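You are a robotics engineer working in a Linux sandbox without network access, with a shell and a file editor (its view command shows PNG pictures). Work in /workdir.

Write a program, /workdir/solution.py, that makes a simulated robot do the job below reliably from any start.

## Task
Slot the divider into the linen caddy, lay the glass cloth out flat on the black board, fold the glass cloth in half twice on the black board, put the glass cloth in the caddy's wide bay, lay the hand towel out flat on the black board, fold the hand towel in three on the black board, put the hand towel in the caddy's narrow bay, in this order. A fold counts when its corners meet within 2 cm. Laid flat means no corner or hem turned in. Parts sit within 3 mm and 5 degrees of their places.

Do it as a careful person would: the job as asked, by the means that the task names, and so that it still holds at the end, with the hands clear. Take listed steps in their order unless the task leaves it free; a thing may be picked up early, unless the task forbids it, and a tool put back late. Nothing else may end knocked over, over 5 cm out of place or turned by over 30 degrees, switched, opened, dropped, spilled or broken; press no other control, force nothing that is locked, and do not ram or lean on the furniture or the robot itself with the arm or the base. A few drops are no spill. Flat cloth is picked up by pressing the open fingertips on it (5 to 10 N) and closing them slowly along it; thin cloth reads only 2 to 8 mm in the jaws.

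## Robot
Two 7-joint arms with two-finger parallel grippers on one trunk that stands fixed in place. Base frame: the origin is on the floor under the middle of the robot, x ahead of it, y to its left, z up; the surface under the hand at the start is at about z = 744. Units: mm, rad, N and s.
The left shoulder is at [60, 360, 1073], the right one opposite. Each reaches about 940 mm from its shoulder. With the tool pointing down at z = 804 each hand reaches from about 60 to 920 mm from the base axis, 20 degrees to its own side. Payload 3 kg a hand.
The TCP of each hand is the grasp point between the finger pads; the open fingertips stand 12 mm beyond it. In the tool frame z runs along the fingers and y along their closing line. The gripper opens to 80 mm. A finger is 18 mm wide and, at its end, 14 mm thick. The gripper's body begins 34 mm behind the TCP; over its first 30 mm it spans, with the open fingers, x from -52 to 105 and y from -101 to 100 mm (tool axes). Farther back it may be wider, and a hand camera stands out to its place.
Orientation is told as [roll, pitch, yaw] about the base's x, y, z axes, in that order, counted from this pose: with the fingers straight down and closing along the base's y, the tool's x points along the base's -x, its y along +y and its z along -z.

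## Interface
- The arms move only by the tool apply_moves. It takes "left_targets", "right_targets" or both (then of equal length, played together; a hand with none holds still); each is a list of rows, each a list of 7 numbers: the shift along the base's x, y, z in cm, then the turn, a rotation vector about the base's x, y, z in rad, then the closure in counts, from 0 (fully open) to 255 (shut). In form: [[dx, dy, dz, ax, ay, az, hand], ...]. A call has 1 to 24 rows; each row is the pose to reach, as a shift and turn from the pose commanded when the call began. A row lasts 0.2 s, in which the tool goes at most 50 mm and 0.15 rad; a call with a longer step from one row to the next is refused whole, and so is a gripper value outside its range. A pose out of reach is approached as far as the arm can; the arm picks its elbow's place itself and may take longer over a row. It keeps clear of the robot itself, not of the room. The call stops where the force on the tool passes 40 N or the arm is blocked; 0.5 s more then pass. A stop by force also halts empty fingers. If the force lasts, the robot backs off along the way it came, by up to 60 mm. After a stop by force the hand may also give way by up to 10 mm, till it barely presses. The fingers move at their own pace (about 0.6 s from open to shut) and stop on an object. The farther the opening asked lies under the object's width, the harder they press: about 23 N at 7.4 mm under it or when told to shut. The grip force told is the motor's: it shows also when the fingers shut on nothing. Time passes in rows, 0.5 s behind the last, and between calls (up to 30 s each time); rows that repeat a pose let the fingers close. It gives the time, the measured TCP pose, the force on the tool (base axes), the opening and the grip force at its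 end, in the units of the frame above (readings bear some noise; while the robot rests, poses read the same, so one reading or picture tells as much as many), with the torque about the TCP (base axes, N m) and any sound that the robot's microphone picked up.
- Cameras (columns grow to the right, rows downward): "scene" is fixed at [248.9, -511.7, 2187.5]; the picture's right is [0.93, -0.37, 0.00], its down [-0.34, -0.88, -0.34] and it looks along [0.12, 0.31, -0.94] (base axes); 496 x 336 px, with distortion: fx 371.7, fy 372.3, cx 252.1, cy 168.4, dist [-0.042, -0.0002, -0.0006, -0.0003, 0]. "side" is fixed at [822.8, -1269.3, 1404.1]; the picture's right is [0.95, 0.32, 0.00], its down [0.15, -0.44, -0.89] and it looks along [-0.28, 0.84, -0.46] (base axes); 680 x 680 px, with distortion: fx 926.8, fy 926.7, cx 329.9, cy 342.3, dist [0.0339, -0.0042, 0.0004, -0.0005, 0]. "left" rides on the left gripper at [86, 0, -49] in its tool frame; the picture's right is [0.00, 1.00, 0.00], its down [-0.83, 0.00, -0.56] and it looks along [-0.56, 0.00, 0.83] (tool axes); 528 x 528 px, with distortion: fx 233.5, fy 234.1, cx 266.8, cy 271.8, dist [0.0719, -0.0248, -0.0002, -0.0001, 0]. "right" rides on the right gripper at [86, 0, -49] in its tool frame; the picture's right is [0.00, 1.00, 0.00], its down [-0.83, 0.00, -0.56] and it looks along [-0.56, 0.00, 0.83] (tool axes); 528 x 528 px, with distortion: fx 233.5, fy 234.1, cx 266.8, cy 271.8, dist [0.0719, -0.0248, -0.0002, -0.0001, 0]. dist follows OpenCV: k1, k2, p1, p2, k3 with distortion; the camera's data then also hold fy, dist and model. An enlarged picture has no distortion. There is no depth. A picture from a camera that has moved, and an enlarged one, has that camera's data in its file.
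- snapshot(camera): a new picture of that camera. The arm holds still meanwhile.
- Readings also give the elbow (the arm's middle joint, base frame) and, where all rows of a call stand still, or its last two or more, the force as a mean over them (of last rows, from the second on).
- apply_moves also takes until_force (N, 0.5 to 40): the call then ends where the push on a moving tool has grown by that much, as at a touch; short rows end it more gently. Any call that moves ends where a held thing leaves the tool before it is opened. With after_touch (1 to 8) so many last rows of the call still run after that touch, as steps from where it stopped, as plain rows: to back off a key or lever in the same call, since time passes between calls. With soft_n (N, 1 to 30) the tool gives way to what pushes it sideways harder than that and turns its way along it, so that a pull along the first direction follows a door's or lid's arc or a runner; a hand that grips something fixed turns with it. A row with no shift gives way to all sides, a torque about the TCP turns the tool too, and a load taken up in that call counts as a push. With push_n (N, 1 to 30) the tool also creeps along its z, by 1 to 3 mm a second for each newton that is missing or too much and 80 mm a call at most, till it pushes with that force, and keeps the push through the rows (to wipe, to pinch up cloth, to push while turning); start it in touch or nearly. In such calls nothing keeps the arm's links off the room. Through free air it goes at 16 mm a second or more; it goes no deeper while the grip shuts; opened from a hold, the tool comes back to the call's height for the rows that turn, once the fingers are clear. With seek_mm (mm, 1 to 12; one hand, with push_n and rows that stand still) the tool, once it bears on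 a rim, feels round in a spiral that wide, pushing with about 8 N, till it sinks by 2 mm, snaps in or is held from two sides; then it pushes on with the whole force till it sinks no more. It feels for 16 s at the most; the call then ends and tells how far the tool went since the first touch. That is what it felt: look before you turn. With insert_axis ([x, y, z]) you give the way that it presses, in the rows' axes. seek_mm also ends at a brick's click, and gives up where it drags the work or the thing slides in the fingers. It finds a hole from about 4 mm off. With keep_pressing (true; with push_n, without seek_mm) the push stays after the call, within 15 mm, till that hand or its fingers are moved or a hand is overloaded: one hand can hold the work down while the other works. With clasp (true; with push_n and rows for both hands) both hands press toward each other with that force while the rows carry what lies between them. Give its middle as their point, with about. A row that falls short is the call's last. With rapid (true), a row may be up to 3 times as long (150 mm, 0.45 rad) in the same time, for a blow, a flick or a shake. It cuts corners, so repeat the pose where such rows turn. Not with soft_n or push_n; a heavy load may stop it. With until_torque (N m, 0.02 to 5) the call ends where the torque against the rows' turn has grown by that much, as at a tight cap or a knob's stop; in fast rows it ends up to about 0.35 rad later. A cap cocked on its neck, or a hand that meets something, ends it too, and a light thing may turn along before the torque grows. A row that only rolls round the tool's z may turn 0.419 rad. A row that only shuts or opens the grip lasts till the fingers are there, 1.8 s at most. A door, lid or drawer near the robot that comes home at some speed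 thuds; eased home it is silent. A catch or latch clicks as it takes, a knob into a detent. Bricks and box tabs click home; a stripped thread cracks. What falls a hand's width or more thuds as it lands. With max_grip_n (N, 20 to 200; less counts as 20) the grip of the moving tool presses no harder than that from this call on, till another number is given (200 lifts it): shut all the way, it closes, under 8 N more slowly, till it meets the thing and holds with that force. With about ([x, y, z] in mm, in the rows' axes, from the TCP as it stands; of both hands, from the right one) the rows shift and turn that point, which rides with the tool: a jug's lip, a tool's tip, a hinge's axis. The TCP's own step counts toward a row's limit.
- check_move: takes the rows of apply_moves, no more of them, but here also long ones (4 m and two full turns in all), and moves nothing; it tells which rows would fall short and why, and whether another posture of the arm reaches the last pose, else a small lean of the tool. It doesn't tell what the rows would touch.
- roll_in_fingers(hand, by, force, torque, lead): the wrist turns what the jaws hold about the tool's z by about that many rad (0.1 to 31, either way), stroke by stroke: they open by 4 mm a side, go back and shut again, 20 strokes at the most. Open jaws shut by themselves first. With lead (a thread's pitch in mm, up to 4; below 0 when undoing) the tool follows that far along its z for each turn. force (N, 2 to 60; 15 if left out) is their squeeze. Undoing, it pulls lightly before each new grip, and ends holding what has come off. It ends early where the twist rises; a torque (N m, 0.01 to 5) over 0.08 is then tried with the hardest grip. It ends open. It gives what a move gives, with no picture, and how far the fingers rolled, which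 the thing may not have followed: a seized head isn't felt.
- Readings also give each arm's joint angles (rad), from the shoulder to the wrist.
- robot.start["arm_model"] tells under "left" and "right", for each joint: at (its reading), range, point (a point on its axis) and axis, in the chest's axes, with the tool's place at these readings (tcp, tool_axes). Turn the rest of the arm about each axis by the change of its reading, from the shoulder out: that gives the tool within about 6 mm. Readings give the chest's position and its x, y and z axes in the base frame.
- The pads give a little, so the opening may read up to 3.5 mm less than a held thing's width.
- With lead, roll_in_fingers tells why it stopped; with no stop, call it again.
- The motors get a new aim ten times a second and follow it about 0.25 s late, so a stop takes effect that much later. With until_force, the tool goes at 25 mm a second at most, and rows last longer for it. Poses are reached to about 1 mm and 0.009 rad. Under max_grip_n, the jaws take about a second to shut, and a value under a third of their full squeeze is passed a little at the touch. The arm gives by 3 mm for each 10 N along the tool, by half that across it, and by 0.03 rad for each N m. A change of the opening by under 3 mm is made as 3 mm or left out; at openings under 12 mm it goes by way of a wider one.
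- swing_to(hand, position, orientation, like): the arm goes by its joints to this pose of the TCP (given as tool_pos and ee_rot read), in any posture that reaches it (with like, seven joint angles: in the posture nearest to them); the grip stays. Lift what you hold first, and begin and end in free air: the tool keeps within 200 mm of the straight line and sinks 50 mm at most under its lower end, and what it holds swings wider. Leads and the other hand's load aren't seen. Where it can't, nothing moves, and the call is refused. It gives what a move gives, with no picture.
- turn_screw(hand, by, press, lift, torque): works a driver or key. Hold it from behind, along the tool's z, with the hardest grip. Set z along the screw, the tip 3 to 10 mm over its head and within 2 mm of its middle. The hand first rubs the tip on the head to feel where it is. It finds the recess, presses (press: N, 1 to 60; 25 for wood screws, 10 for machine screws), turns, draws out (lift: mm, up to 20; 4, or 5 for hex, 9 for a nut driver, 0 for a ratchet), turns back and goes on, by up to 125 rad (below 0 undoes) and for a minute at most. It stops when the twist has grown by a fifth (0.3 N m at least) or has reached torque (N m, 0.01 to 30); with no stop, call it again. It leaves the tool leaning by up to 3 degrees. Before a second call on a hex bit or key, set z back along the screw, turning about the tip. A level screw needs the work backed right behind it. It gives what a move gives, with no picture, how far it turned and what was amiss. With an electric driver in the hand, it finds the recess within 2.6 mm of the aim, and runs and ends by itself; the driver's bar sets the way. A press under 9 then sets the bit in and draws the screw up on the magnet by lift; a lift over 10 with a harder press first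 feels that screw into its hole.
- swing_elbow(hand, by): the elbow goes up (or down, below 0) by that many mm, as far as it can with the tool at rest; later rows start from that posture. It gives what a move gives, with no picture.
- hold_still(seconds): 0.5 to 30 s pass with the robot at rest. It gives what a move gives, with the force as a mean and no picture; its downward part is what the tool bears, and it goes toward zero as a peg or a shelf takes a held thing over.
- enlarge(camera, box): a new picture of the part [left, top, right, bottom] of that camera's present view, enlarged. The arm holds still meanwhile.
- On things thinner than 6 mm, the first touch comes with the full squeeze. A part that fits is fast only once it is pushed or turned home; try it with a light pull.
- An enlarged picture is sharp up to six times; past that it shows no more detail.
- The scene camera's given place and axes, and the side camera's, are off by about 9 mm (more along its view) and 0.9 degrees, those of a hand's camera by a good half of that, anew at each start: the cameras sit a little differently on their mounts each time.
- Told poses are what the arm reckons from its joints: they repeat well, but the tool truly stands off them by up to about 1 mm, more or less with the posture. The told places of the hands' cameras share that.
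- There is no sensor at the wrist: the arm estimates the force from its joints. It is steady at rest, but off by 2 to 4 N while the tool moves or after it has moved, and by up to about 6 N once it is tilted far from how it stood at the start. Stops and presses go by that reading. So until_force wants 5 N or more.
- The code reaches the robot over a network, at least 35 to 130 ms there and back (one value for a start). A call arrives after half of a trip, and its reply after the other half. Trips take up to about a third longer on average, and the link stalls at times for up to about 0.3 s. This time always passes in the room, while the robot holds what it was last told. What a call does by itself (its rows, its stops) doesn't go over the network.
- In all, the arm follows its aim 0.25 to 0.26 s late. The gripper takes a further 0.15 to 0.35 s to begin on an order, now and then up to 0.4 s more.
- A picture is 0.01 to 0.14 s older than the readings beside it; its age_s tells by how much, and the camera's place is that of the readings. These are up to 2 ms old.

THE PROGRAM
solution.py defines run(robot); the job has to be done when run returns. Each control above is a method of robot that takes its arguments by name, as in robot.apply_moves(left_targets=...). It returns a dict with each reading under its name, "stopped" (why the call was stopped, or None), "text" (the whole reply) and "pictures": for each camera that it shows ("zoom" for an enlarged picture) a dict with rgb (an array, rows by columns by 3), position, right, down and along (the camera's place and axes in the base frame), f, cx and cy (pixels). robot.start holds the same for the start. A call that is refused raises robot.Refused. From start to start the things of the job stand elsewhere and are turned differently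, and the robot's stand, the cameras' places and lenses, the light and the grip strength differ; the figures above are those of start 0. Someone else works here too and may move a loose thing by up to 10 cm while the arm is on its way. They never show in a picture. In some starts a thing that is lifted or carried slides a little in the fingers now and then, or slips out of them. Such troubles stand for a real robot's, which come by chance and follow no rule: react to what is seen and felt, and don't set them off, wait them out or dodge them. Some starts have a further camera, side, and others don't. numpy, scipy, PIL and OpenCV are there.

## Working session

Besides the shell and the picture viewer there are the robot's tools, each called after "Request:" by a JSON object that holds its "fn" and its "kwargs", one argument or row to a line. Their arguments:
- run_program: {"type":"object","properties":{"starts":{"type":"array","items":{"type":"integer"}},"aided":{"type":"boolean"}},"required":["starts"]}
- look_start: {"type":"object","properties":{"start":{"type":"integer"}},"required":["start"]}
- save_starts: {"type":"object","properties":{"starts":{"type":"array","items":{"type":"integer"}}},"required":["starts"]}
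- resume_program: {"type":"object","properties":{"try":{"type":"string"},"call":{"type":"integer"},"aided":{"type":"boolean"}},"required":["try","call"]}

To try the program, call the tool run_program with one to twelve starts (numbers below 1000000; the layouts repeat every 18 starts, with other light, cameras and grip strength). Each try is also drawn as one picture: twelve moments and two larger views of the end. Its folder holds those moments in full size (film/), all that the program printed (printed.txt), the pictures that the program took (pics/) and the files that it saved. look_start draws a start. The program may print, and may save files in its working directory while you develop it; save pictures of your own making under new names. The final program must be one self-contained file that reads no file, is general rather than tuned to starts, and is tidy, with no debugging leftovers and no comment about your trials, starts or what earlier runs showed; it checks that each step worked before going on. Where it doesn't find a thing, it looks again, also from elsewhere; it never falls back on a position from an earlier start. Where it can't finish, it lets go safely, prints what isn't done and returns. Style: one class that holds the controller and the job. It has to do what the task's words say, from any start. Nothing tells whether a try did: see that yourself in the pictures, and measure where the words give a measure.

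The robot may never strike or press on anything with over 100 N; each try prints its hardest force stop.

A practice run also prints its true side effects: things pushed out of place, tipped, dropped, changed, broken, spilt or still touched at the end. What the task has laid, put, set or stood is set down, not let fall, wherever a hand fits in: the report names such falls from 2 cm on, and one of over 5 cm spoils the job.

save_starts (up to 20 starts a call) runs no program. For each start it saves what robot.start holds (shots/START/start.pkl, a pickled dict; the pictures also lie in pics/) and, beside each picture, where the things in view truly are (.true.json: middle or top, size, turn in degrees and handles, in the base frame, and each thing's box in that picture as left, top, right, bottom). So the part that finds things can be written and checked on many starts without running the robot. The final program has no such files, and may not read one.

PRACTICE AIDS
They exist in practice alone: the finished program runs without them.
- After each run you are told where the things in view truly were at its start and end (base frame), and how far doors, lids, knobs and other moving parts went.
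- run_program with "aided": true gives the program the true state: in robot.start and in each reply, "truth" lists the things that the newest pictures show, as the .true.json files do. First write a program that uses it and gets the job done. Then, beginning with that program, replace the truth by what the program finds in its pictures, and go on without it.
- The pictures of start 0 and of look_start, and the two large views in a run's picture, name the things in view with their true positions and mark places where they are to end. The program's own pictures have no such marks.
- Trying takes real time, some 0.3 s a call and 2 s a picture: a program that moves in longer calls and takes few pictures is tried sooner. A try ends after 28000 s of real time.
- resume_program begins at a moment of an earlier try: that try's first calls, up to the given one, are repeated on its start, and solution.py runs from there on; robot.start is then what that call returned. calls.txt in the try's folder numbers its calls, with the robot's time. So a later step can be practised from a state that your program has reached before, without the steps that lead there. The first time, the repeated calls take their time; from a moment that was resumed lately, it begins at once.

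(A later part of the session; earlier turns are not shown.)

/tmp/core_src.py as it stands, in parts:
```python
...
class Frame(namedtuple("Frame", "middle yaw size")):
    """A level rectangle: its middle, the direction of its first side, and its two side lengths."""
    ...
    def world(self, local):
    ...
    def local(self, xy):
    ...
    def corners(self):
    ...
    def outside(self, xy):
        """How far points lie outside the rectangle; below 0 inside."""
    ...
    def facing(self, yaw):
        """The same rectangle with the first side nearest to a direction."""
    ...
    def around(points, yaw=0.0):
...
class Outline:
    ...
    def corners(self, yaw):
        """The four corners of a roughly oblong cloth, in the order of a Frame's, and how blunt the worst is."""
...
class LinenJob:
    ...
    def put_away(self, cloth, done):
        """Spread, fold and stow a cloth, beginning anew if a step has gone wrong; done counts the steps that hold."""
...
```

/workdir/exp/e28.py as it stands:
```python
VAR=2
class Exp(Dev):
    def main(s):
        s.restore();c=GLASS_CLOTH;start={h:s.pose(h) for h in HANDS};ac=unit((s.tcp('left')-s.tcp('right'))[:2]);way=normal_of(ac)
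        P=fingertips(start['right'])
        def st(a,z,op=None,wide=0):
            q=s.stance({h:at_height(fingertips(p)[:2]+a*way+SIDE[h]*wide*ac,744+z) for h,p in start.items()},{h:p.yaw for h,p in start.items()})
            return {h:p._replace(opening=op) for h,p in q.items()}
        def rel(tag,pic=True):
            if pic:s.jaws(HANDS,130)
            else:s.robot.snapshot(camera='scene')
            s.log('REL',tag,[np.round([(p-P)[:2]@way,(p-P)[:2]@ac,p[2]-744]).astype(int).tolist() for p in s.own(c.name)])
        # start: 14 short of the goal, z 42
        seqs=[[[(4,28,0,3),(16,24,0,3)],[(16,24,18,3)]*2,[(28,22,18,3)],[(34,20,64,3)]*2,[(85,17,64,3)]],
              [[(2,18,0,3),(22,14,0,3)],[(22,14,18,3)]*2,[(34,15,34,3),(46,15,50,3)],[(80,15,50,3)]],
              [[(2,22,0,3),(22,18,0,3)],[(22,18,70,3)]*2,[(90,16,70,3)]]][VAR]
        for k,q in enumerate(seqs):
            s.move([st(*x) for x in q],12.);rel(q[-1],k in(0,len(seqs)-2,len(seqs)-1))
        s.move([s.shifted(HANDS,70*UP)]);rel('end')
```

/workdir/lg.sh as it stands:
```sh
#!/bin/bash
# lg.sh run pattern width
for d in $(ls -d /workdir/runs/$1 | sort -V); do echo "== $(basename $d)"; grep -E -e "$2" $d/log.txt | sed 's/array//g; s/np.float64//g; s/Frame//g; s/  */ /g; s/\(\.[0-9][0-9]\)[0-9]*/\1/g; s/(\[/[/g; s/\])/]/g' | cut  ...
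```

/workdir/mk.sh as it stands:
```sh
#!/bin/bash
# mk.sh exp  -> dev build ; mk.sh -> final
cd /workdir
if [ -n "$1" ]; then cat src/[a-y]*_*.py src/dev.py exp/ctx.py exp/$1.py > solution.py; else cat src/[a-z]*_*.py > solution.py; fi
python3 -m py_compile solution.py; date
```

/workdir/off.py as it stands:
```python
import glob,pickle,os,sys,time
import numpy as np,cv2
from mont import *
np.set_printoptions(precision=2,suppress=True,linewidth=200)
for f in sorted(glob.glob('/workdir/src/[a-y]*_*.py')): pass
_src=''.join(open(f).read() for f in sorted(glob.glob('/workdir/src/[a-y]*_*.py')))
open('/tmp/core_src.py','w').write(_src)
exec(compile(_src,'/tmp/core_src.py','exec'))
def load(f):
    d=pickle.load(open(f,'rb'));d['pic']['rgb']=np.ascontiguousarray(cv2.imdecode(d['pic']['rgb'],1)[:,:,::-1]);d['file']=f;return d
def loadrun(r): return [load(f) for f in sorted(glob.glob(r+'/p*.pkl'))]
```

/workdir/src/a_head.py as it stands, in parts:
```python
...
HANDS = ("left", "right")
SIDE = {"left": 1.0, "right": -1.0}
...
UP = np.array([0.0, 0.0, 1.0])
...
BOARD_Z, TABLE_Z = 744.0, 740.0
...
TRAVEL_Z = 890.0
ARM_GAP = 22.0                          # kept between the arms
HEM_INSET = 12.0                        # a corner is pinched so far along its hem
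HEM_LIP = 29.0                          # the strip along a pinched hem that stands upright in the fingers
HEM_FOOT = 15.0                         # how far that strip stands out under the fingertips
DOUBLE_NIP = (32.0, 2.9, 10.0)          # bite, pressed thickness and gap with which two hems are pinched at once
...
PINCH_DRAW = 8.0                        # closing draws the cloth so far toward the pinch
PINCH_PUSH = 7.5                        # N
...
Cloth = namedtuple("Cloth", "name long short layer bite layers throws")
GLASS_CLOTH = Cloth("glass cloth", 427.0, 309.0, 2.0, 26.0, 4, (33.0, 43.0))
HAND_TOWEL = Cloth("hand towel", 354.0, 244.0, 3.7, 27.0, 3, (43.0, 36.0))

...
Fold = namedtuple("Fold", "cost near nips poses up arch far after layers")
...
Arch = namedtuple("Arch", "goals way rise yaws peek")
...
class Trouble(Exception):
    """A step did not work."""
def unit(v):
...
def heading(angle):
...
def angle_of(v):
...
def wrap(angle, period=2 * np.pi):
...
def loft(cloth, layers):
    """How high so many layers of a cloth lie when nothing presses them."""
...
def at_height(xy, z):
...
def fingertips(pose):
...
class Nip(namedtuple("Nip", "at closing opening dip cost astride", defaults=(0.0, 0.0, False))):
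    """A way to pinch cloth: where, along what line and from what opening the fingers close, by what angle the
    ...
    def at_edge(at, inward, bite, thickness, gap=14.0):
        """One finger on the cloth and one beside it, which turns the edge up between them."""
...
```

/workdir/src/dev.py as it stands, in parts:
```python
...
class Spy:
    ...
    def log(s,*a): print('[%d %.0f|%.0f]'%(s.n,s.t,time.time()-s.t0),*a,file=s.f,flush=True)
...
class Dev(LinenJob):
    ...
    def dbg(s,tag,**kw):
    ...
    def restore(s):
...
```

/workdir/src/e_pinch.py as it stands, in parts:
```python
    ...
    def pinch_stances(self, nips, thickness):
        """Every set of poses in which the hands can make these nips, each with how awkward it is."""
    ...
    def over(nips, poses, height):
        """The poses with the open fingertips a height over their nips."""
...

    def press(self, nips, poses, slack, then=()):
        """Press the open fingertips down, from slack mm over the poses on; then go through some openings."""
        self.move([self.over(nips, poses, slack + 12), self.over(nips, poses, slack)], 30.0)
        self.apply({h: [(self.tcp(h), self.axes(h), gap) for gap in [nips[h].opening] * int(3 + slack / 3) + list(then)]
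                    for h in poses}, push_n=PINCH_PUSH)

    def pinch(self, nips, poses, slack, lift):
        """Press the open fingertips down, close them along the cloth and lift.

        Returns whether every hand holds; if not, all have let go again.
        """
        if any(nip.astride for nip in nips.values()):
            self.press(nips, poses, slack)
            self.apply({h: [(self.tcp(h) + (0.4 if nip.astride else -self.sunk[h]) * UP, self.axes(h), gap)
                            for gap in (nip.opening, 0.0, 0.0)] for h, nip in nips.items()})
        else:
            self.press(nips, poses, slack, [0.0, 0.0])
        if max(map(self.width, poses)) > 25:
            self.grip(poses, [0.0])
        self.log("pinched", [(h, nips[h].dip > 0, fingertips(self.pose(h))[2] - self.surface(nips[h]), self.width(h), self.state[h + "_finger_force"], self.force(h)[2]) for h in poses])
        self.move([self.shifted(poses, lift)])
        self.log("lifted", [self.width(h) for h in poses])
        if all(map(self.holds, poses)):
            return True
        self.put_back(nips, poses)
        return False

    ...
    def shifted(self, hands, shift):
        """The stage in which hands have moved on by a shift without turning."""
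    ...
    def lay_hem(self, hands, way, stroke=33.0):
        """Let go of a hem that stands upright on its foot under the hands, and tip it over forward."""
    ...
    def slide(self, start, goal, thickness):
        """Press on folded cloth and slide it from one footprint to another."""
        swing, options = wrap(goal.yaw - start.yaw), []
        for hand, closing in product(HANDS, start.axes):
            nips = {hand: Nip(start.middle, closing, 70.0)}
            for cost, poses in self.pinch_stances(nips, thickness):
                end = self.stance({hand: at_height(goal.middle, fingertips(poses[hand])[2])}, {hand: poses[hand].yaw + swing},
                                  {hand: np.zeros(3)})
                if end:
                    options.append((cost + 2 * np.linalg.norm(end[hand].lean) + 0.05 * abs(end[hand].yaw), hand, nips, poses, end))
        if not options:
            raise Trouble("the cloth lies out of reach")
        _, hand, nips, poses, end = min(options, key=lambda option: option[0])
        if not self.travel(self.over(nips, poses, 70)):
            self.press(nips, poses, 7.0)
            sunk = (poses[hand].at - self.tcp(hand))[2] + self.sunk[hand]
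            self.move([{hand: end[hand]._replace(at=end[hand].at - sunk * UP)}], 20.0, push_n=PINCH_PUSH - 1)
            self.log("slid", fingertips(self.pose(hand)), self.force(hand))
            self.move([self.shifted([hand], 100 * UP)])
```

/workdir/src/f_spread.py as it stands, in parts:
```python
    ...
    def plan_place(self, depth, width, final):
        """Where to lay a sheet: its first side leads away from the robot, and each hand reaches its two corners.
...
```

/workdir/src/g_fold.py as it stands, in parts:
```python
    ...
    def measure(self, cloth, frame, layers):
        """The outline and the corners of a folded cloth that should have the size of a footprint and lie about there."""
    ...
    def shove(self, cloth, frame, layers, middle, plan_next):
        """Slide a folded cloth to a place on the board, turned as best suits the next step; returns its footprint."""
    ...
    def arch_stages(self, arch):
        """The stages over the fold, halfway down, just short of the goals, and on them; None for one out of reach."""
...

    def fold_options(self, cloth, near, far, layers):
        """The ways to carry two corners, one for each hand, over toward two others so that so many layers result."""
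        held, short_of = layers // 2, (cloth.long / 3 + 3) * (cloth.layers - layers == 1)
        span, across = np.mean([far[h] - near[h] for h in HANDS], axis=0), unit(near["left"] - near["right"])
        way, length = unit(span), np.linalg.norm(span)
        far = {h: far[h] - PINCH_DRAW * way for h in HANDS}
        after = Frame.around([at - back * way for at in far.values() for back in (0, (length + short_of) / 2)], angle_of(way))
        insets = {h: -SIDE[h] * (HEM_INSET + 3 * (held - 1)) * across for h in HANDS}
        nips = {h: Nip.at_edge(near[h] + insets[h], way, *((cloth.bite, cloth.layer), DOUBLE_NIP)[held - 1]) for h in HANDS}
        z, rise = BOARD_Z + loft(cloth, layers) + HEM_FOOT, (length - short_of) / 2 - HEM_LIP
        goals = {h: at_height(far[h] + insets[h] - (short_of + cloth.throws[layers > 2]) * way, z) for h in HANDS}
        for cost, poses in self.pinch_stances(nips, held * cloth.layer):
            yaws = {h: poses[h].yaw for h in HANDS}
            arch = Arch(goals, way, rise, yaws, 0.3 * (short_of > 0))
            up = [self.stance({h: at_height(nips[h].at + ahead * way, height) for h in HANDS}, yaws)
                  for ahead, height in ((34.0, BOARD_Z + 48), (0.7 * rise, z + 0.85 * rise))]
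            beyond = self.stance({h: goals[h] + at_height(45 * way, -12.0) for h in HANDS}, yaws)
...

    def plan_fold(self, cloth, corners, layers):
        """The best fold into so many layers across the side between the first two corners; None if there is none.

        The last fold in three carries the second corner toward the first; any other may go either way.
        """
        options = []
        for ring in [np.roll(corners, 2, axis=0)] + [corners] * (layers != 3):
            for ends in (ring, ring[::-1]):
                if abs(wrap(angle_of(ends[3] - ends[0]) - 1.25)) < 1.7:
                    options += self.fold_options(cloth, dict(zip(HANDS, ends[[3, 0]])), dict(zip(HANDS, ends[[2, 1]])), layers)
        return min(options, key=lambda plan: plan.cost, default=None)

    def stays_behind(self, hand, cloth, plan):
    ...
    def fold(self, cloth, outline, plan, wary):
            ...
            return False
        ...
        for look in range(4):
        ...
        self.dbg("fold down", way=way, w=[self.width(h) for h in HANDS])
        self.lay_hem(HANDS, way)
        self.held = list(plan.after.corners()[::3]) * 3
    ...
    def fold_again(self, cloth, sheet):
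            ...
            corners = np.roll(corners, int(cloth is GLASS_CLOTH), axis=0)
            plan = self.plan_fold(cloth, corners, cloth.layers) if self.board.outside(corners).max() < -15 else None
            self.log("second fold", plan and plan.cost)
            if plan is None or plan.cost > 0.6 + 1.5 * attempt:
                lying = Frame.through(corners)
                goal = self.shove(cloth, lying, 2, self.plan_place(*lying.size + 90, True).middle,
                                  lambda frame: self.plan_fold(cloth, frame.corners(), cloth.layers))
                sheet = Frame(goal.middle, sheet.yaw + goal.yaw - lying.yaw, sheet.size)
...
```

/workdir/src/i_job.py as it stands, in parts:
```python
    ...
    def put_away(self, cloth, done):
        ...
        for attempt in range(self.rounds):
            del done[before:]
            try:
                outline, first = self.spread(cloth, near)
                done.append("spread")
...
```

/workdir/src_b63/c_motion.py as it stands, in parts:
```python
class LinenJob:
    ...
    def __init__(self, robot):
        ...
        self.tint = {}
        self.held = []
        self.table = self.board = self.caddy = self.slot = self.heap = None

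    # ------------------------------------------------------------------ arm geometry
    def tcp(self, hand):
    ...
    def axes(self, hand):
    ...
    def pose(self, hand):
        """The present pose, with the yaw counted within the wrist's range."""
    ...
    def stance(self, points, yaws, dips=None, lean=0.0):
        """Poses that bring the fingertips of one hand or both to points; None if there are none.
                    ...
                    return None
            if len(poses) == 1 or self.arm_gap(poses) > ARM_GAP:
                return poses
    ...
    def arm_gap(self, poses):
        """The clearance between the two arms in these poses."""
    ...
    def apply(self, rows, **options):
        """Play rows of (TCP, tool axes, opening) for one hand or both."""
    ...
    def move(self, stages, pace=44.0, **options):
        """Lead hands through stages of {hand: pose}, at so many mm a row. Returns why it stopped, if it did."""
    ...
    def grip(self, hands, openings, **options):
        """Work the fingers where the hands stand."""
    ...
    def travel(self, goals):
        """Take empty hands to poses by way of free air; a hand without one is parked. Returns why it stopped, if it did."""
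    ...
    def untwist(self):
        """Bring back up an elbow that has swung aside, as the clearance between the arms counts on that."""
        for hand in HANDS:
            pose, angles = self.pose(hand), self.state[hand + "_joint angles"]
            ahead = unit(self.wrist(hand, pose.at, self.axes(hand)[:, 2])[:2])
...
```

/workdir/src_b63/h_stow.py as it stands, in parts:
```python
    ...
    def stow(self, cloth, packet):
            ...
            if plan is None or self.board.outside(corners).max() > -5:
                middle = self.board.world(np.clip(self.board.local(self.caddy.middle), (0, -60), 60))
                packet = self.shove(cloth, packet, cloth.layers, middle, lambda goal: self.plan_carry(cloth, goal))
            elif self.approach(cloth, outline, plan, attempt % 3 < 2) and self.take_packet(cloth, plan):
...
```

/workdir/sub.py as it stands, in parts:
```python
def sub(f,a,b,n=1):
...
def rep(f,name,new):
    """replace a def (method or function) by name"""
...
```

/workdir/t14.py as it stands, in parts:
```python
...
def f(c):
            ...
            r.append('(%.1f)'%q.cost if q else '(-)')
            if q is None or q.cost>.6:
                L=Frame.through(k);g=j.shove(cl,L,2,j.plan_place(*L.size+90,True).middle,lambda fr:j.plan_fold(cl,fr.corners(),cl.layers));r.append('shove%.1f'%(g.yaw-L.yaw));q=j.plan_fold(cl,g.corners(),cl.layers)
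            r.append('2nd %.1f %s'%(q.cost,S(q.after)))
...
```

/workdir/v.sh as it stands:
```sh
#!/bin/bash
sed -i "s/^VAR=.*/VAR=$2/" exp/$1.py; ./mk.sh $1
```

Request:
{"fn": "resume_program", "kwargs": {
  "try": "071_start27",
  "call": 223,
  "aided": true
}}

```text
start 27: the program ran to its end; ended at 342 s after 16 calls; force stops 0; side effects: none; picture: runs/072_start27/film.png
truly, at the start (base frame, mm): divider middle [741.0, -730.0, 766.0], turned 18.0 degrees; glass cloth middle [471.0, 39.0, 774.0], its own corners [[492.0, 18.0, 741.0], [493.0, -76.0, 757.0], [534.0, 0.0, 755.0], [405.0, 177.0, 741.0]], 16% lying open; black board top [575.0, -322.0, 744.0], turned -90.0 degrees; caddy's wide bay top [480.0, -836.0, 746.0], turned -90.0 degrees; hand towel middle [689.0, 56.0, 761.0], its own corners [[715.0, 52.0, 743.0], [744.0, -43.0, 765.0], [772.0, 33.0, 761.0], [710.0, 181.0, 746.0]], 31% lying open; caddy's narrow bay top [480.0, -651.0, 746.0], turned -90.0 degrees; linen caddy middle [480.0, -755.0, 767.0], turned -90.0 degrees
truly, at the end (base frame, mm): divider middle [479.0, -733.0, 772.0], turned 90.0 degrees; glass cloth middle [487.0, -309.0, 749.0], its own corners [[413.0, -412.0, 745.0], [450.0, -426.0, 753.0], [440.0, -429.0, 746.0], [424.0, -399.0, 749.0]], 26% lying open; black board top [575.0, -322.0, 744.0], turned -90.0 degrees; caddy's wide bay top [478.0, -836.0, 746.0], turned -90.0 degrees; hand towel middle [689.0, 56.0, 761.0], its own corners [[715.0, 52.0, 743.0], [744.0, -43.0, 765.0], [772.0, 33.0, 761.0], [710.0, 181.0, 746.0]], 31% lying open; caddy's narrow bay top [478.0, -651.0, 746.0], turned -90.0 degrees; linen caddy middle [478.0, -755.0, 767.0], turned -90.0 degrees
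```

```bash
cd /workdir && ./v.sh e28 1
```

```text
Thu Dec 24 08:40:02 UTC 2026
```

Request:
{"fn": "resume_program", "kwargs": {
  "try": "071_start27",
  "call": 223,
  "aided": true
}}

```text
start 27: the program ran to its end; ended at 341 s after 14 calls; force stops 0; side effects: none; picture: runs/073_start27/film.png
truly, at the start (base frame, mm): divider middle [741.0, -730.0, 766.0], turned 18.0 degrees; glass cloth middle [471.0, 39.0, 774.0], its own corners [[492.0, 18.0, 741.0], [493.0, -76.0, 757.0], [534.0, 0.0, 755.0], [405.0, 177.0, 741.0]], 16% lying open; black board top [575.0, -322.0, 744.0], turned -90.0 degrees; caddy's wide bay top [480.0, -836.0, 746.0], turned -90.0 degrees; hand towel middle [689.0, 56.0, 761.0], its own corners [[715.0, 52.0, 743.0], [744.0, -43.0, 765.0], [772.0, 33.0, 761.0], [710.0, 181.0, 746.0]], 31% lying open; caddy's narrow bay top [480.0, -651.0, 746.0], turned -90.0 degrees; linen caddy middle [480.0, -755.0, 767.0], turned -90.0 degrees
truly, at the end (base frame, mm): divider middle [479.0, -733.0, 772.0], turned 90.0 degrees; glass cloth middle [473.0, -307.0, 749.0], its own corners [[412.0, -422.0, 745.0], [449.0, -428.0, 753.0], [439.0, -433.0, 746.0], [496.0, -387.0, 761.0]], 26% lying open; black board top [575.0, -322.0, 744.0], turned -90.0 degrees; caddy's wide bay top [478.0, -836.0, 746.0], turned -90.0 degrees; hand towel middle [689.0, 56.0, 761.0], its own corners [[715.0, 52.0, 743.0], [744.0, -43.0, 765.0], [772.0, 33.0, 761.0], [710.0, 181.0, 746.0]], 31% lying open; caddy's narrow bay top [478.0, -651.0, 746.0], turned -90.0 degrees; linen caddy middle [478.0, -755.0, 767.0], turned -90.0 degrees
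```

```bash
cd /workdir && ./v.sh e28 2
```

```text
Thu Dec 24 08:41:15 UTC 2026
```

Request:
{"fn": "resume_program", "kwargs": {
  "try": "071_start27",
  "call": 223,
  "aided": true
}}

```text
start 27: the program ran to its end; ended at 340 s after 12 calls; force stops 0; side effects: none; picture: runs/074_start27/film.png
truly, at the start (base frame, mm): divider middle [741.0, -730.0, 766.0], turned 18.0 degrees; glass cloth middle [471.0, 39.0, 774.0], its own corners [[492.0, 18.0, 741.0], [493.0, -76.0, 757.0], [534.0, 0.0, 755.0], [405.0, 177.0, 741.0]], 16% lying open; black board top [575.0, -322.0, 744.0], turned -90.0 degrees; caddy's wide bay top [480.0, -836.0, 746.0], turned -90.0 degrees; hand towel middle [689.0, 56.0, 761.0], its own corners [[715.0, 52.0, 743.0], [744.0, -43.0, 765.0], [772.0, 33.0, 761.0], [710.0, 181.0, 746.0]], 31% lying open; caddy's narrow bay top [480.0, -651.0, 746.0], turned -90.0 degrees; linen caddy middle [480.0, -755.0, 767.0], turned -90.0 degrees
truly, at the end (base frame, mm): divider middle [479.0, -733.0, 772.0], turned 90.0 degrees; glass cloth middle [487.0, -311.0, 749.0], its own corners [[416.0, -418.0, 745.0], [450.0, -428.0, 753.0], [440.0, -430.0, 746.0], [427.0, -402.0, 751.0]], 26% lying open; black board top [575.0, -322.0, 744.0], turned -90.0 degrees; caddy's wide bay top [478.0, -836.0, 746.0], turned -90.0 degrees; hand towel middle [689.0, 56.0, 761.0], its own corners [[715.0, 52.0, 743.0], [744.0, -43.0, 765.0], [772.0, 33.0, 761.0], [710.0, 181.0, 746.0]], 31% lying open; caddy's narrow bay top [478.0, -651.0, 746.0], turned -90.0 degrees; linen caddy middle [478.0, -755.0, 767.0], turned -90.0 degrees
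```

```bash
cd /workdir; ./lg.sh '07[2-4]*' 'REL|EXC|Error|STOP' 200; python3 pv.py 8 200 left,right '07[2-4]*'
```

```text
== 072_start27
[3 335|9] REL (16, 24, 0, 3) [[16, -12, 31], [45, -16, 10], [57, -18, 2], [16, -12, 30]]
[5 336|14] REL (16, 24, 18, 3) [[80, 6, 1], [46, -15, 9], [57, -16, 2], [67, 19, 5]]
[7 337|20] REL (28, 22, 18, 3) [[80, 6, 1], [46, -15, 9], [57, -16, 2], [68, 18, 5]]
[10 339|28] REL (34, 20, 64, 3) [[80, 6, 1], [46, -15, 9], [57, -16, 2], [67, 17, 5]]
[13 341|35] REL (85, 17, 64, 3) [[80, 6, 1], [46, -15, 9], [57, -16, 2], [67, 17, 5]]
[16 342|40] REL end [[80, 6, 1], [46, -15, 9], [57, -16, 2], [67, 17, 5]]
== 073_start27
[3 335|9] REL (22, 14, 0, 3) [[22, -12, 21], [47, -17, 9], [59, -20, 2], [21, -11, 20]]
[5 336|14] REL (22, 14, 18, 3) [[9, 2, 37], [49, -16, 10], [59, -18, 2], [5, 16, 30]]
[8 338|20] REL (46, 15, 50, 3) [[15, 3, 41], [49, -16, 9], [59, -19, 2], [6, 16, 30]]
[11 339|26] REL (80, 15, 50, 3) [[83, -3, 1], [48, -16, 9], [58, -19, 2], [-7, 16, 15]]
[14 341|31] REL end [[83, -3, 1], [48, -16, 9], [58, -19, 2], [-6, 15, 17]]
== 074_start27
[3 335|8] REL (22, 18, 0, 3) [[22, -12, 25], [47, -16, 9], [57, -18, 2], [22, -12, 24]]
[6 337|16] REL (22, 18, 70, 3) [[78, 0, 1], [47, -16, 9], [57, -17, 2], [64, 14, 7]]
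[9 339|26] REL (90, 16, 70, 3) [[78, 0, 1], [47, -16, 9], [57, -17, 2], [64, 13, 7]]
[12 340|31] REL end [[78, 0, 1], [47, -16, 9], [57, -17, 2], [64, 13, 7]]
24
```

View /workdir/view/a.png

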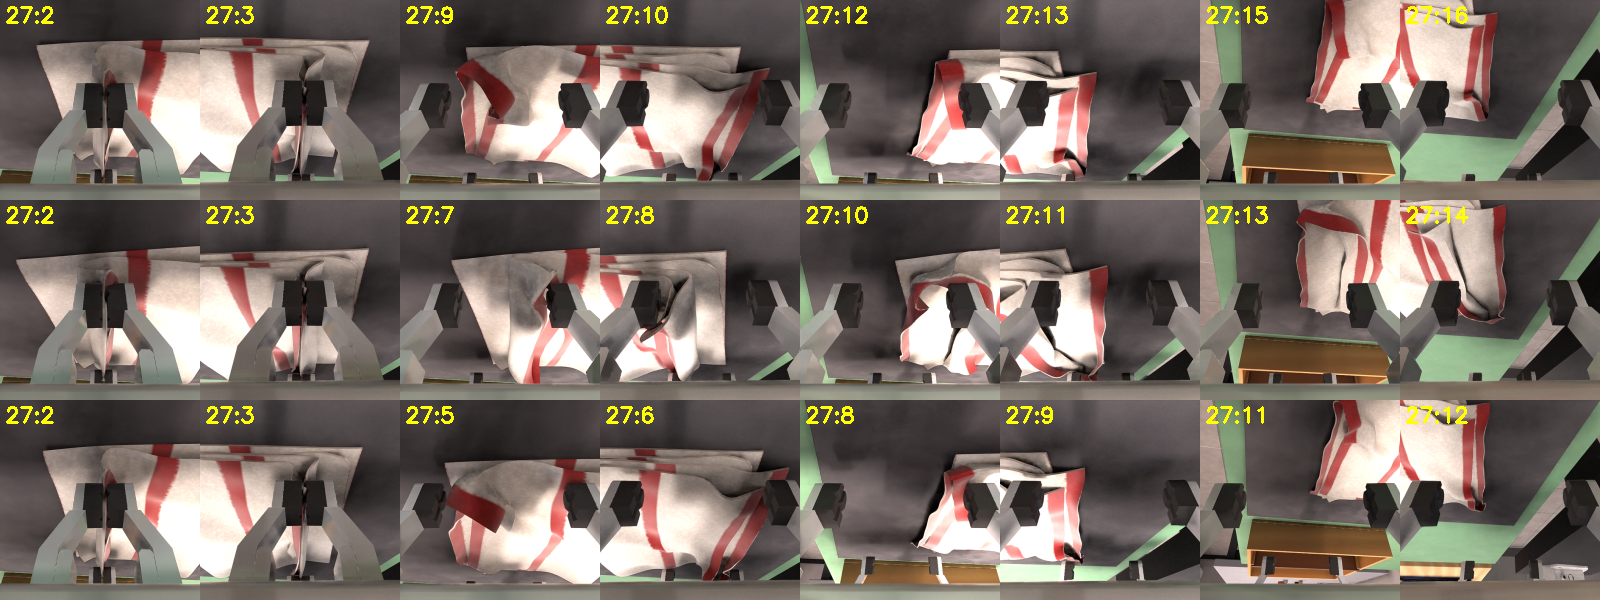

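```bash
cd /workdir && cat > /tmp/p.py <<'EOF'
s=open('exp/e28.py').read()
a=s.index("        seqs=[");b=s.index("        for k,q in")
s=s[:a]+'''        seqs=[[[(0,28,0,-3),(14,24,0,-3)],[(14,24,18,-3)]*2,[(26,22,18,-3)],[(32,20,64,-3)]*2,[(85,17,64,-3)]],
              [[(0,22,0,-3),(20,18,0,-3)],[(20,18,70,-3)]*2,[(90,16,70,-3)]],
              [[(0,30,0,-3),(18,22,0,-3)],[(18,22,70,-3)]*2,[(90,16,70,-3)]]][VAR]
'''+s[b:]
s=s.replace("k in(0,len(seqs)-2,len(seqs)-1)","k in(0,1,len(seqs)-2,len(seqs)-1)").replace("rel('end')","rel('end',len(seqs)<4)")
open('exp/e28.py','w').write(s)
EOF
python3 /tmp/p.py; ./v.sh e28 0
```

```text
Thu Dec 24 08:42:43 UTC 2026
```

Request:
{"fn": "resume_program", "kwargs": {
  "try": "071_start27",
  "call": 223,
  "aided": true
}}

```text
start 27: the program ran to its end; ended at 342 s after 16 calls; force stops 0; side effects: none; picture: runs/075_start27/film.png
truly, at the start (base frame, mm): divider middle [741.0, -730.0, 766.0], turned 18.0 degrees; glass cloth middle [471.0, 39.0, 774.0], its own corners [[492.0, 18.0, 741.0], [493.0, -76.0, 757.0], [534.0, 0.0, 755.0], [405.0, 177.0, 741.0]], 16% lying open; black board top [575.0, -322.0, 744.0], turned -90.0 degrees; caddy's wide bay top [480.0, -836.0, 746.0], turned -90.0 degrees; hand towel middle [689.0, 56.0, 761.0], its own corners [[715.0, 52.0, 743.0], [744.0, -43.0, 765.0], [772.0, 33.0, 761.0], [710.0, 181.0, 746.0]], 31% lying open; caddy's narrow bay top [480.0, -651.0, 746.0], turned -90.0 degrees; linen caddy middle [480.0, -755.0, 767.0], turned -90.0 degrees
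truly, at the end (base frame, mm): divider middle [479.0, -733.0, 772.0], turned 90.0 degrees; glass cloth middle [490.0, -311.0, 749.0], its own corners [[420.0, -422.0, 745.0], [450.0, -426.0, 752.0], [440.0, -430.0, 746.0], [431.0, -407.0, 753.0]], 27% lying open; black board top [575.0, -322.0, 744.0], turned -90.0 degrees; caddy's wide bay top [478.0, -836.0, 746.0], turned -90.0 degrees; hand towel middle [689.0, 56.0, 761.0], its own corners [[715.0, 52.0, 743.0], [744.0, -43.0, 765.0], [772.0, 33.0, 761.0], [710.0, 181.0, 746.0]], 31% lying open; caddy's narrow bay top [478.0, -651.0, 746.0], turned -90.0 degrees; linen caddy middle [478.0, -755.0, 767.0], turned -90.0 degrees
```

```bash
cd /workdir && ./v.sh e28 1
```

```text
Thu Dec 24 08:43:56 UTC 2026
```

Request:
{"fn": "resume_program", "kwargs": {
  "try": "071_start27",
  "call": 223,
  "aided": true
}}

```text
start 27: the program ran to its end; ended at 340 s after 12 calls; force stops 0; side effects: none; picture: runs/076_start27/film.png
truly, at the start (base frame, mm): divider middle [741.0, -730.0, 766.0], turned 18.0 degrees; glass cloth middle [471.0, 39.0, 774.0], its own corners [[492.0, 18.0, 741.0], [493.0, -76.0, 757.0], [534.0, 0.0, 755.0], [405.0, 177.0, 741.0]], 16% lying open; black board top [575.0, -322.0, 744.0], turned -90.0 degrees; caddy's wide bay top [480.0, -836.0, 746.0], turned -90.0 degrees; hand towel middle [689.0, 56.0, 761.0], its own corners [[715.0, 52.0, 743.0], [744.0, -43.0, 765.0], [772.0, 33.0, 761.0], [710.0, 181.0, 746.0]], 31% lying open; caddy's narrow bay top [480.0, -651.0, 746.0], turned -90.0 degrees; linen caddy middle [480.0, -755.0, 767.0], turned -90.0 degrees
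truly, at the end (base frame, mm): divider middle [479.0, -733.0, 772.0], turned 90.0 degrees; glass cloth middle [482.0, -312.0, 749.0], its own corners [[422.0, -426.0, 746.0], [452.0, -428.0, 752.0], [442.0, -433.0, 746.0], [433.0, -417.0, 751.0]], 26% lying open; black board top [575.0, -322.0, 744.0], turned -90.0 degrees; caddy's wide bay top [478.0, -836.0, 746.0], turned -90.0 degrees; hand towel middle [689.0, 56.0, 761.0], its own corners [[715.0, 52.0, 743.0], [744.0, -43.0, 765.0], [772.0, 33.0, 761.0], [710.0, 181.0, 746.0]], 31% lying open; caddy's narrow bay top [478.0, -651.0, 746.0], turned -90.0 degrees; linen caddy middle [478.0, -755.0, 767.0], turned -90.0 degrees
```

```bash
cd /workdir && ./v.sh e28 2
```

```text
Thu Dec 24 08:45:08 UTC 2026
```

Request:
{"fn": "resume_program", "kwargs": {
  "try": "071_start27",
  "call": 223,
  "aided": true
}}

```text
start 27: the program ran to its end; ended at 340 s after 12 calls; force stops 0; side effects: none; picture: runs/077_start27/film.png
truly, at the start (base frame, mm): divider middle [741.0, -730.0, 766.0], turned 18.0 degrees; glass cloth middle [471.0, 39.0, 774.0], its own corners [[492.0, 18.0, 741.0], [493.0, -76.0, 757.0], [534.0, 0.0, 755.0], [405.0, 177.0, 741.0]], 16% lying open; black board top [575.0, -322.0, 744.0], turned -90.0 degrees; caddy's wide bay top [480.0, -836.0, 746.0], turned -90.0 degrees; hand towel middle [689.0, 56.0, 761.0], its own corners [[715.0, 52.0, 743.0], [744.0, -43.0, 765.0], [772.0, 33.0, 761.0], [710.0, 181.0, 746.0]], 31% lying open; caddy's narrow bay top [480.0, -651.0, 746.0], turned -90.0 degrees; linen caddy middle [480.0, -755.0, 767.0], turned -90.0 degrees
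truly, at the end (base frame, mm): divider middle [479.0, -733.0, 772.0], turned 90.0 degrees; glass cloth middle [489.0, -312.0, 749.0], its own corners [[420.0, -424.0, 745.0], [450.0, -427.0, 752.0], [440.0, -430.0, 746.0], [434.0, -414.0, 752.0]], 26% lying open; black board top [575.0, -322.0, 744.0], turned -90.0 degrees; caddy's wide bay top [478.0, -836.0, 746.0], turned -90.0 degrees; hand towel middle [689.0, 56.0, 761.0], its own corners [[715.0, 52.0, 743.0], [744.0, -43.0, 765.0], [772.0, 33.0, 761.0], [710.0, 181.0, 746.0]], 31% lying open; caddy's narrow bay top [478.0, -651.0, 746.0], turned -90.0 degrees; linen caddy middle [478.0, -755.0, 767.0], turned -90.0 degrees
```

```bash
cd /workdir; ./lg.sh '07[5-7]*' 'REL|EXC|Error|STOP' 200; python3 pv.py 8 200 left,right '07[5-7]*'
```

```text
== 075_start27
[3 335|7] REL (14, 24, 0, -3) [[14, -10, 30], [45, -15, 10], [57, -17, 2], [14, -9, 29]]
[6 336|13] REL (14, 24, 18, -3) [[11, 4, 42], [45, -15, 9], [57, -17, 2], [9, 6, 34]]
[8 337|16] REL (26, 22, 18, -3) [[29, 6, 42], [45, -15, 9], [57, -17, 2], [28, 7, 40]]
[11 339|22] REL (32, 20, 64, -3) [[62, 6, 38], [45, -15, 9], [57, -17, 2], [54, 11, 29]]
[14 341|28] REL (85, 17, 64, -3) [[75, -5, 1], [46, -15, 8], [57, -17, 2], [61, 8, 9]]
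[16 342|31] REL end [[75, -5, 1], [46, -15, 8], [57, -17, 2], [61, 8, 9]]
== 076_start27
[3 335|8] REL (20, 18, 0, -3) [[20, -9, 25], [45, -17, 9], [55, -19, 2], [20, -9, 24]]
[6 337|15] REL (20, 18, 70, -3) [[53, 3, 41], [45, -17, 9], [55, -19, 2], [33, 14, 41]]
[9 339|23] REL (90, 16, 70, -3) [[74, -9, 1], [45, -17, 8], [55, -20, 2], [62, -1, 8]]
[12 340|29] REL end [[74, -9, 2], [45, -17, 8], [55, -20, 2], [61, -2, 7]]
== 077_start27
[3 335|9] REL (18, 22, 0, -3) [[19, -9, 28], [44, -15, 10], [57, -17, 2], [18, -9, 27]]
[6 337|17] REL (18, 22, 70, -3) [[52, 8, 44], [45, -15, 9], [57, -17, 2], [46, 4, 33]]
[9 339|24] REL (90, 16, 70, -3) [[75, -7, 1], [47, -16, 8], [57, -17, 2], [60, 0, 8]]
[12 340|30] REL end [[75, -7, 1], [47, -16, 8], [57, -17, 2], [60, 0, 8]]
24
```

View /workdir/view/a.png

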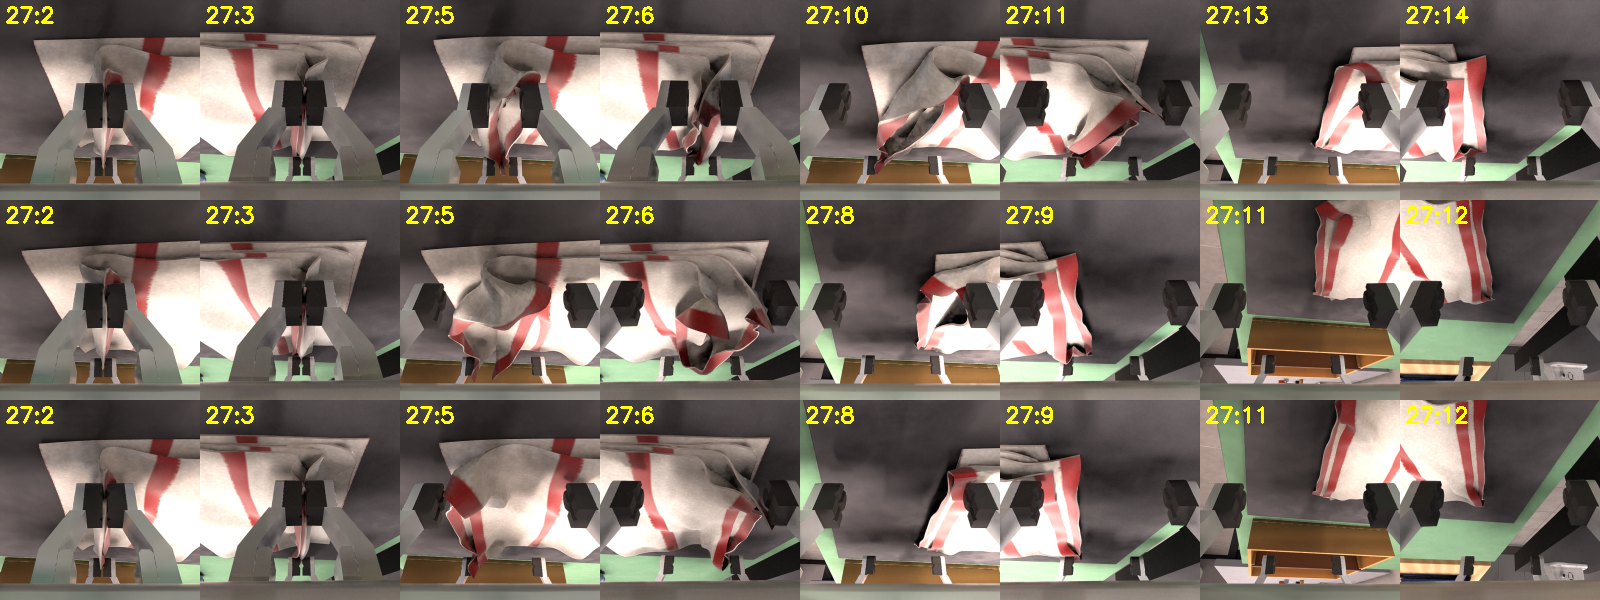

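```bash
cd /workdir && cat > /tmp/p.py <<'EOF'
from sub import *
G='src/g_fold.py'
rep(G,'shove','''    def shove(self, cloth, frame, layers, toward, plan_next):
        """Slide a folded cloth toward a place, as far as the board goes and turned as best suits the next step.

        Returns its new footprint.
        """
        best = np.inf, None
        for swing in sorted(np.arange(6, -7, -1) * 0.29, key=abs):
            goal = Frame(self.board.middle, frame.yaw + swing, frame.size)
            room = self.board.size / 2 - 32 - np.abs(self.board.local(goal.corners())).max(axis=0)
            if 0.2 * abs(swing) < best[0] and room.min() >= 0:
                goal = goal._replace(middle=self.board.world(np.clip(self.board.local(toward), -room, room)))
                plans = [plan_next(goal._replace(yaw=goal.yaw + play)) for play in (-0.12, 0.12)]
                cost = 0.2 * abs(swing) + max(plan.cost if plan else np.inf for plan in plans)
                best = (cost, goal) if cost < best[0] - 0.05 else best
        if best[1] is None:
            raise Trouble("the %s can't be brought within reach" % cloth.name)
        self.slide(frame, best[1], layers * cloth.layer / 2)
        return best[1]
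''')
rep(G,'fold_options','''    def fold_options(self, cloth, near, far, layers, pull):
        """The ways to carry two corners, one for each hand, over toward two others so that so many layers result.

        As it is lifted, the cloth is pulled back by a distance, which may bring the far corners within reach.
        """
        held, short_of = layers // 2, (cloth.long / 3 + 3) * (cloth.layers - layers == 1)
        span, across = np.mean([far[h] - near[h] for h in HANDS], axis=0), unit(near["left"] - near["right"])
        way, length = unit(span), np.linalg.norm(span)
        far = {h: far[h] - max(pull, PINCH_DRAW) * way for h in HANDS}
        after = Frame.around([at - back * way for at in far.values() for back in (0, (length + short_of) / 2)], angle_of(way))
        if pull and self.board.outside(after.corners()[::3]).max() > -10:
            return
        inset, nip = ((HEM_INSET, (cloth.bite, cloth.layer)), (HEM_INSET + 4, DOUBLE_NIP))[held - 1]
        nips = {h: Nip.at_edge(near[h] - SIDE[h] * inset * across, way, *nip) for h in HANDS}
        z, rise = BOARD_Z + loft(cloth, layers) + HEM_FOOT, (length - short_of) / 2 - HEM_LIP
        goals = {h: at_height(far[h] - SIDE[h] * (inset + HEM_SLACK) * across - (short_of + cloth.throws[layers > 2]) * way, z)
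                 for h in HANDS}
        lifts = (34.0, BOARD_Z + 48), (0.45 * rise - pull / 1.2 if pull else 0.7 * rise, z + 0.85 * rise)
        for cost, poses in self.pinch_stances(nips, held * cloth.layer):
            yaws = {h: poses[h].yaw for h in HANDS}
            arch = Arch(goals, way, rise, yaws, 0.3 * (short_of > 0))
            beyond = self.stance({h: goals[h] + at_height(80 * way, -12.0) for h in HANDS}, yaws)
            up = beyond and [self.stance({h: at_height(nips[h].at + ahead * way, height) for h in HANDS}, yaws) for ahead, height in lifts]
            if beyond and all(up) and all(self.arch_stages(arch)):
                cost += sum(0.2 * SIDE[h] * heading(yaws[h]) @ across + 0.2 + 2 * np.linalg.norm(beyond[h].lean) for h in HANDS)
                cost += pull / 200 + max(60 - min(self.arm_gap(poses), self.arm_gap(beyond)), 0) / 40
                yield Fold(cost, near, nips, poses, up, arch, far, after, layers)
''')
rep(G,'plan_fold','''    def plan_fold(self, cloth, corners, layers):
        """The best fold into so many layers across the side between the first two corners; None if there is none.

        The last fold in three carries the second corner toward the first; any other may go either way.
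        """
        rings, options = [np.roll(corners, 2, axis=0)] + [corners] * (layers != 3), []
        for ring, order, pull in product(rings, (1, -1), (0.0, 60.0, 120.0, 180.0) if layers == 2 else (0.0,)):
            near, far = ring[::order][[3, 0]], ring[::order][[2, 1]]
            if abs(wrap(angle_of(near[0] - near[1]) - 1.25)) < 1.7:
                options += self.fold_options(cloth, dict(zip(HANDS, near)), dict(zip(HANDS, far)), layers, pull)
        return min(options, key=lambda plan: plan.cost, default=None)
''')
sub(G,"""2, self.plan_place(*lying.size + 90, True).middle,
                                  lambda""","2, BETWEEN_HANDS, lambda")
sub(G,"plan.cost > 0.6 + 1.5 * attempt","plan.cost > 0.6 + 2.5 * (attempt > 0 or cloth is HAND_TOWEL)")
sub(G,".max() < -15 else",".max() < -10 else")
A='src/a_head.py'
sub(A,"HEM_LIP =","HEM_SLACK = 2.0                         # each hand gives so much, as a taut hem snaps aside when let go\nHEM_LIP =")
sub(A,"ARM_GAP =","BETWEEN_HANDS = np.array([520.0, 0.0])   # where both hands work best together\nARM_GAP =")
sub(A,"(33.0, 43.0)","(47.0, 66.0)")
sub(A,"(43.0, 36.0)","(50.0, 50.0)")
E='src/e_pinch.py'
rep(E,'lay_hem','''    def lay_hem(self, way, opening, stroke):
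        """Let go of a hem that stands upright on its foot under both hands, and stroke it over forward."""
        def stages(ahead, down, gap):
            poses = self.stance({h: fingertips(pose) + at_height(ahead * way, -down) for h, pose in start.items()},
                                {h: pose.yaw for h, pose in start.items()}) or self.shifted(HANDS, 0.0)
            return [{h: pose._replace(opening=gap) for h, pose in poses.items()}]

        start = {h: self.pose(h) for h in HANDS}
        self.move(stages(0.2 * stroke + 4, 0.09 * stroke + 1, 0.0), 12.0)
        self.dbg("tilted")
        self.grip(HANDS, [opening])
        self.dbg("opened")
        self.move(stages(stroke, 12.0, max(opening, stroke - 20)), 12.0)
        self.dbg("stroked")
        self.move([self.shifted(HANDS, height * UP) for height in (28, 110)])
''')
sub(G,"self.lay_hem(HANDS, way)","self.lay_hem(way, 40.0, 76.0)")
sub('src/f_spread.py',"self.lay_hem(HANDS, way)","self.lay_hem(way, 19.0, 34.0)")
sub(E,'''        for hand, closing in product(HANDS, start.axes):
            nips = {hand: Nip(start.middle, closing, 70.0)}''','''        for hand in HANDS:
            nips = {hand: Nip(start.world((-25, 0)), start.axes[1], 70.0)}''')
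sub(E,"""at_height(goal.middle, fingertips(poses[hand])[2])}, {hand: poses[hand].yaw + swing},
                                  {hand: np.zeros(3)})""","""at_height(goal.world((-25, 0)), fingertips(poses[hand])[2])},
                                  {hand: poses[hand].yaw + swing}, {hand: np.zeros(3)})""")
rep(E,'press','''    def press(self, nips, poses, slack, then=()):
        """Press the open fingertips down, from slack mm over the poses on; then go through some openings.

        False if the hands haven't got there; two hands then keep farther apart the next time.
        """
        if self.move([self.over(nips, poses, slack + 12), self.over(nips, poses, slack)], 30.0) == "fell short":
            self.arm_room += 12.0 * (len(poses) > 1)
            self.log("PRESS FELL SHORT", self.arm_room, self.state["text"][:200])
            self.move([self.shifted(poses, 100 * UP)])
            return False
        self.apply({h: [(self.tcp(h), self.axes(h), gap) for gap in [nips[h].opening] * int(3 + slack / 3) + list(then)]
                    for h in poses}, push_n=PINCH_PUSH)
        return True
''')
sub(E,'''        if any(nip.astride for nip in nips.values()):
            self.press(nips, poses, slack)
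''','''        astride = any(nip.astride for nip in nips.values())
        if not self.press(nips, poses, slack, [] if astride else [0.0, 0.0]):
            return False
        if astride:
''')
sub(E,'''        else:
            self.press(nips, poses, slack, [0.0, 0.0])
''','')
sub(E,'''        if not self.travel(self.over(nips, poses, 70)):
            self.press(nips, poses, 7.0)
''','''        if not self.travel(self.over(nips, poses, 70)) and self.press(nips, poses, 7.0):
''')
sub('src/c_motion.py',"> ARM_GAP:","> self.arm_room:")
sub('src/c_motion.py',"        self.held = []\n","        self.held = []\n        self.arm_room = ARM_GAP\n")
sub('src/i_job.py',"            del done[before:]\n","            del done[before:]\n            self.arm_room = ARM_GAP\n")
sub('src/h_stow.py','''                middle = self.board.world(np.clip(self.board.local(self.caddy.middle), (0, -60), 60))
                packet = self.shove(cloth, packet, cloth.layers, middle,''','''                toward = self.board.world(np.clip(self.board.local(self.caddy.middle), (0, -60), 60))
                packet = self.shove(cloth, packet, cloth.layers, toward,''')
sub('t14.py','j.plan_place(*L.size+90,True).middle','BETWEEN_HANDS')
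sub('t14.py','q.cost>.6','q.cost>.6+2.5*(cl is HAND_TOWEL)')
EOF
PYTHONPATH=. python3 /tmp/p.py && echo APPLIED; python3 t14.py
```

```text
APPLIED
(525, 28)
  g [0 0]0.05 0.0 -0.0 0.0 0.0 [-98  -4]-3.09 (1.1) shove0.9 2nd 0.2 [ 50 -51]-0.65 carry 0.1 carry 0.1 2.9s
  h [0 0]0.05 0.0 -0.0 0.0 0.0 [50  2]0.05 (0.0) 2nd 0.0 [-1  0]-3.09 carry 0.2 carry 0.2 0.5s
(675, -22)
  g [-25  20]0.00 1.0 0.8 0.6 0.6 [-38  19]0.00 (-) shove1.4 2nd 0.2 [-130   30]3.02 carry 0.2 carry 0.2 2.5s
  h [-55   0]0.05 0.0 0.2 0.0 0.0 [-105   -2]-3.09 (0.0) 2nd 0.0 [-53   0]0.05 carry 0.2 carry 0.2 0.6s
(625, -272)
  g [-20  30]0.05 -- 1.0 0.9 0.8 [-33  29]0.05 (-) shove1.4 2nd 0.6 [-135   75]3.07 carry 0.2 carry 0.2 2.7s
  h [-25  15]0.45 1.0 1.2 1.1 1.1 [-70  -6]-2.69 (1.6) 2nd 1.6 [-23  15]0.45 carry 0.2 carry 0.2 1.1s
(525, -222)
  g [ 5 10]0.15 0.3 0.0 0.5 0.2 [102  24]0.15 (-) shove-1.7 2nd 0.2 [64 76]-0.02 carry 0.2 carry 0.2 2.7s
  h [ 0 30]0.05 0.0 0.3 0.0 -0.0 [-50  27]-3.09 (0.0) 2nd 0.0 [ 1 30]0.05 carry 0.2 carry 0.2 0.7s
(575, -22)
  g [0 0]0.05 0.0 0.2 0.0 0.0 [-98  -4]-3.09 (1.1) shove0.9 2nd 0.2 [ 14 -32]-0.65 carry 0.1 carry 0.1 2.9s
  h [0 0]0.05 0.0 0.0 0.0 0.0 [-50  -2]-3.09 (0.0) 2nd 0.0 [1 0]0.05 carry 0.2 carry 0.2 0.5s
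(625, 28)
  g [-25 -19]0.00 0.3 0.8 0.4 0.0 [-123  -20]-3.14 (1.7) shove1.2 2nd 0.2 [ 19 -55]-0.41 carry 0.2 carry 0.2 2.6s
  h [-30 -10]0.05 0.0 0.2 0.0 0.0 [-80 -12]-3.09 (0.0) 2nd 0.0 [-28  -9]0.05 carry 0.2 carry 0.2 0.7s
(575, -322)
  g [-5 15]0.15 0.9 2.0 1.1 0.8 [-18  13]0.15 (-) shove-1.7 2nd 0.6 [-124   79]3.12 carry 0.2 carry 0.2 2.8s
  h [-25  15]0.40 0.9 1.6 1.3 1.2 [-71  -4]-2.74 (1.5) 2nd 1.5 [-23  15]0.40 carry 0.2 carry 0.2 1.2s
(525, -72)
  g [5 0]0.05 0.0 -0.0 0.2 -0.0 [-93  -4]-3.09 (0.9) shove0.9 2nd 0.2 [ 50 -32]-0.65 carry 0.1 carry 0.1 2.8s
  h [0 0]0.05 0.0 0.0 0.0 0.0 [-50  -2]-3.09 (0.0) 2nd 0.0 [1 0]0.05 carry 0.2 carry 0.2 0.5s
(525, -372)
  g [-5 15]0.15 0.8 2.2 1.1 1.0 [-18  13]0.15 (-) shove1.4 2nd 1.4 [64 78]0.03 carry 0.2 carry 0.2 2.6s
  h [-25  15]0.40 1.1 1.5 1.4 1.4 [-71  -4]-2.74 (1.6) 2nd 1.6 [-23  15]0.40 carry 0.2 carry 0.2 1.6s
(625, -222)
  g [-20  30]0.05 -- 0.8 0.8 0.6 [-33  29]0.05 (-) shove1.4 2nd 0.2 [-135   75]3.07 carry 0.2 carry 0.2 2.3s
  h [-55  60]0.05 0.0 0.1 0.0 0.0 [-4 62]0.05 (0.0) 2nd 0.0 [-56  59]-3.09 carry 0.2 carry 0.2 0.6s
(525, -272)
  g [ 0 10]0.15 0.5 0.0 0.9 0.4 [-46   3]-2.99 (-) shove-1.7 2nd 0.2 [-74  79]3.12 carry 0.2 carry 0.2 2.8s
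  h [-10  45]0.10 0.0 0.7 0.2 0.1 [39 50]0.10 (0.1) 2nd 0.1 [-11  44]-3.04 carry 0.2 carry 0.2 0.8s
```

```bash
cd /workdir && cat > /tmp/p.py <<'EOF'
from sub import *
G='src/g_fold.py';A='src/a_head.py'
sub(G,"if pull and self.board.outside(after.corners()[::3]).max() > -10:","if pull and self.board.outside(after.corners()[::3]).max() > max(*self.board.outside(list(near.values())), -10):")
sub(A,"(47.0, 66.0)","(40.0, 67.0)")
sub(A,"(50.0, 50.0)","(50.0, 42.0)")
EOF
PYTHONPATH=. python3 /tmp/p.py && echo APPLIED; cat > exp/e20.py <<'EOF'
VAR=0
class Exp(Dev):
    sidepics=();tries=1;rounds=1;leeway=80;fine=False
    def stow(s,c,p): s.measure(c,p.facing(p.yaw+np.pi/2),c.layers)
    def main(s):
        s.restore();c=(GLASS_CLOTH,HAND_TOWEL)[VAR//10];s.cur=c.name
        if VAR//10: s.heap=None
        s.put_away(c,[])
EOF
cp exp/ctx27.txt exp/ctx.py; ./v.sh e20 0
```

```text
APPLIED
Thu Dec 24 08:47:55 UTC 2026
```

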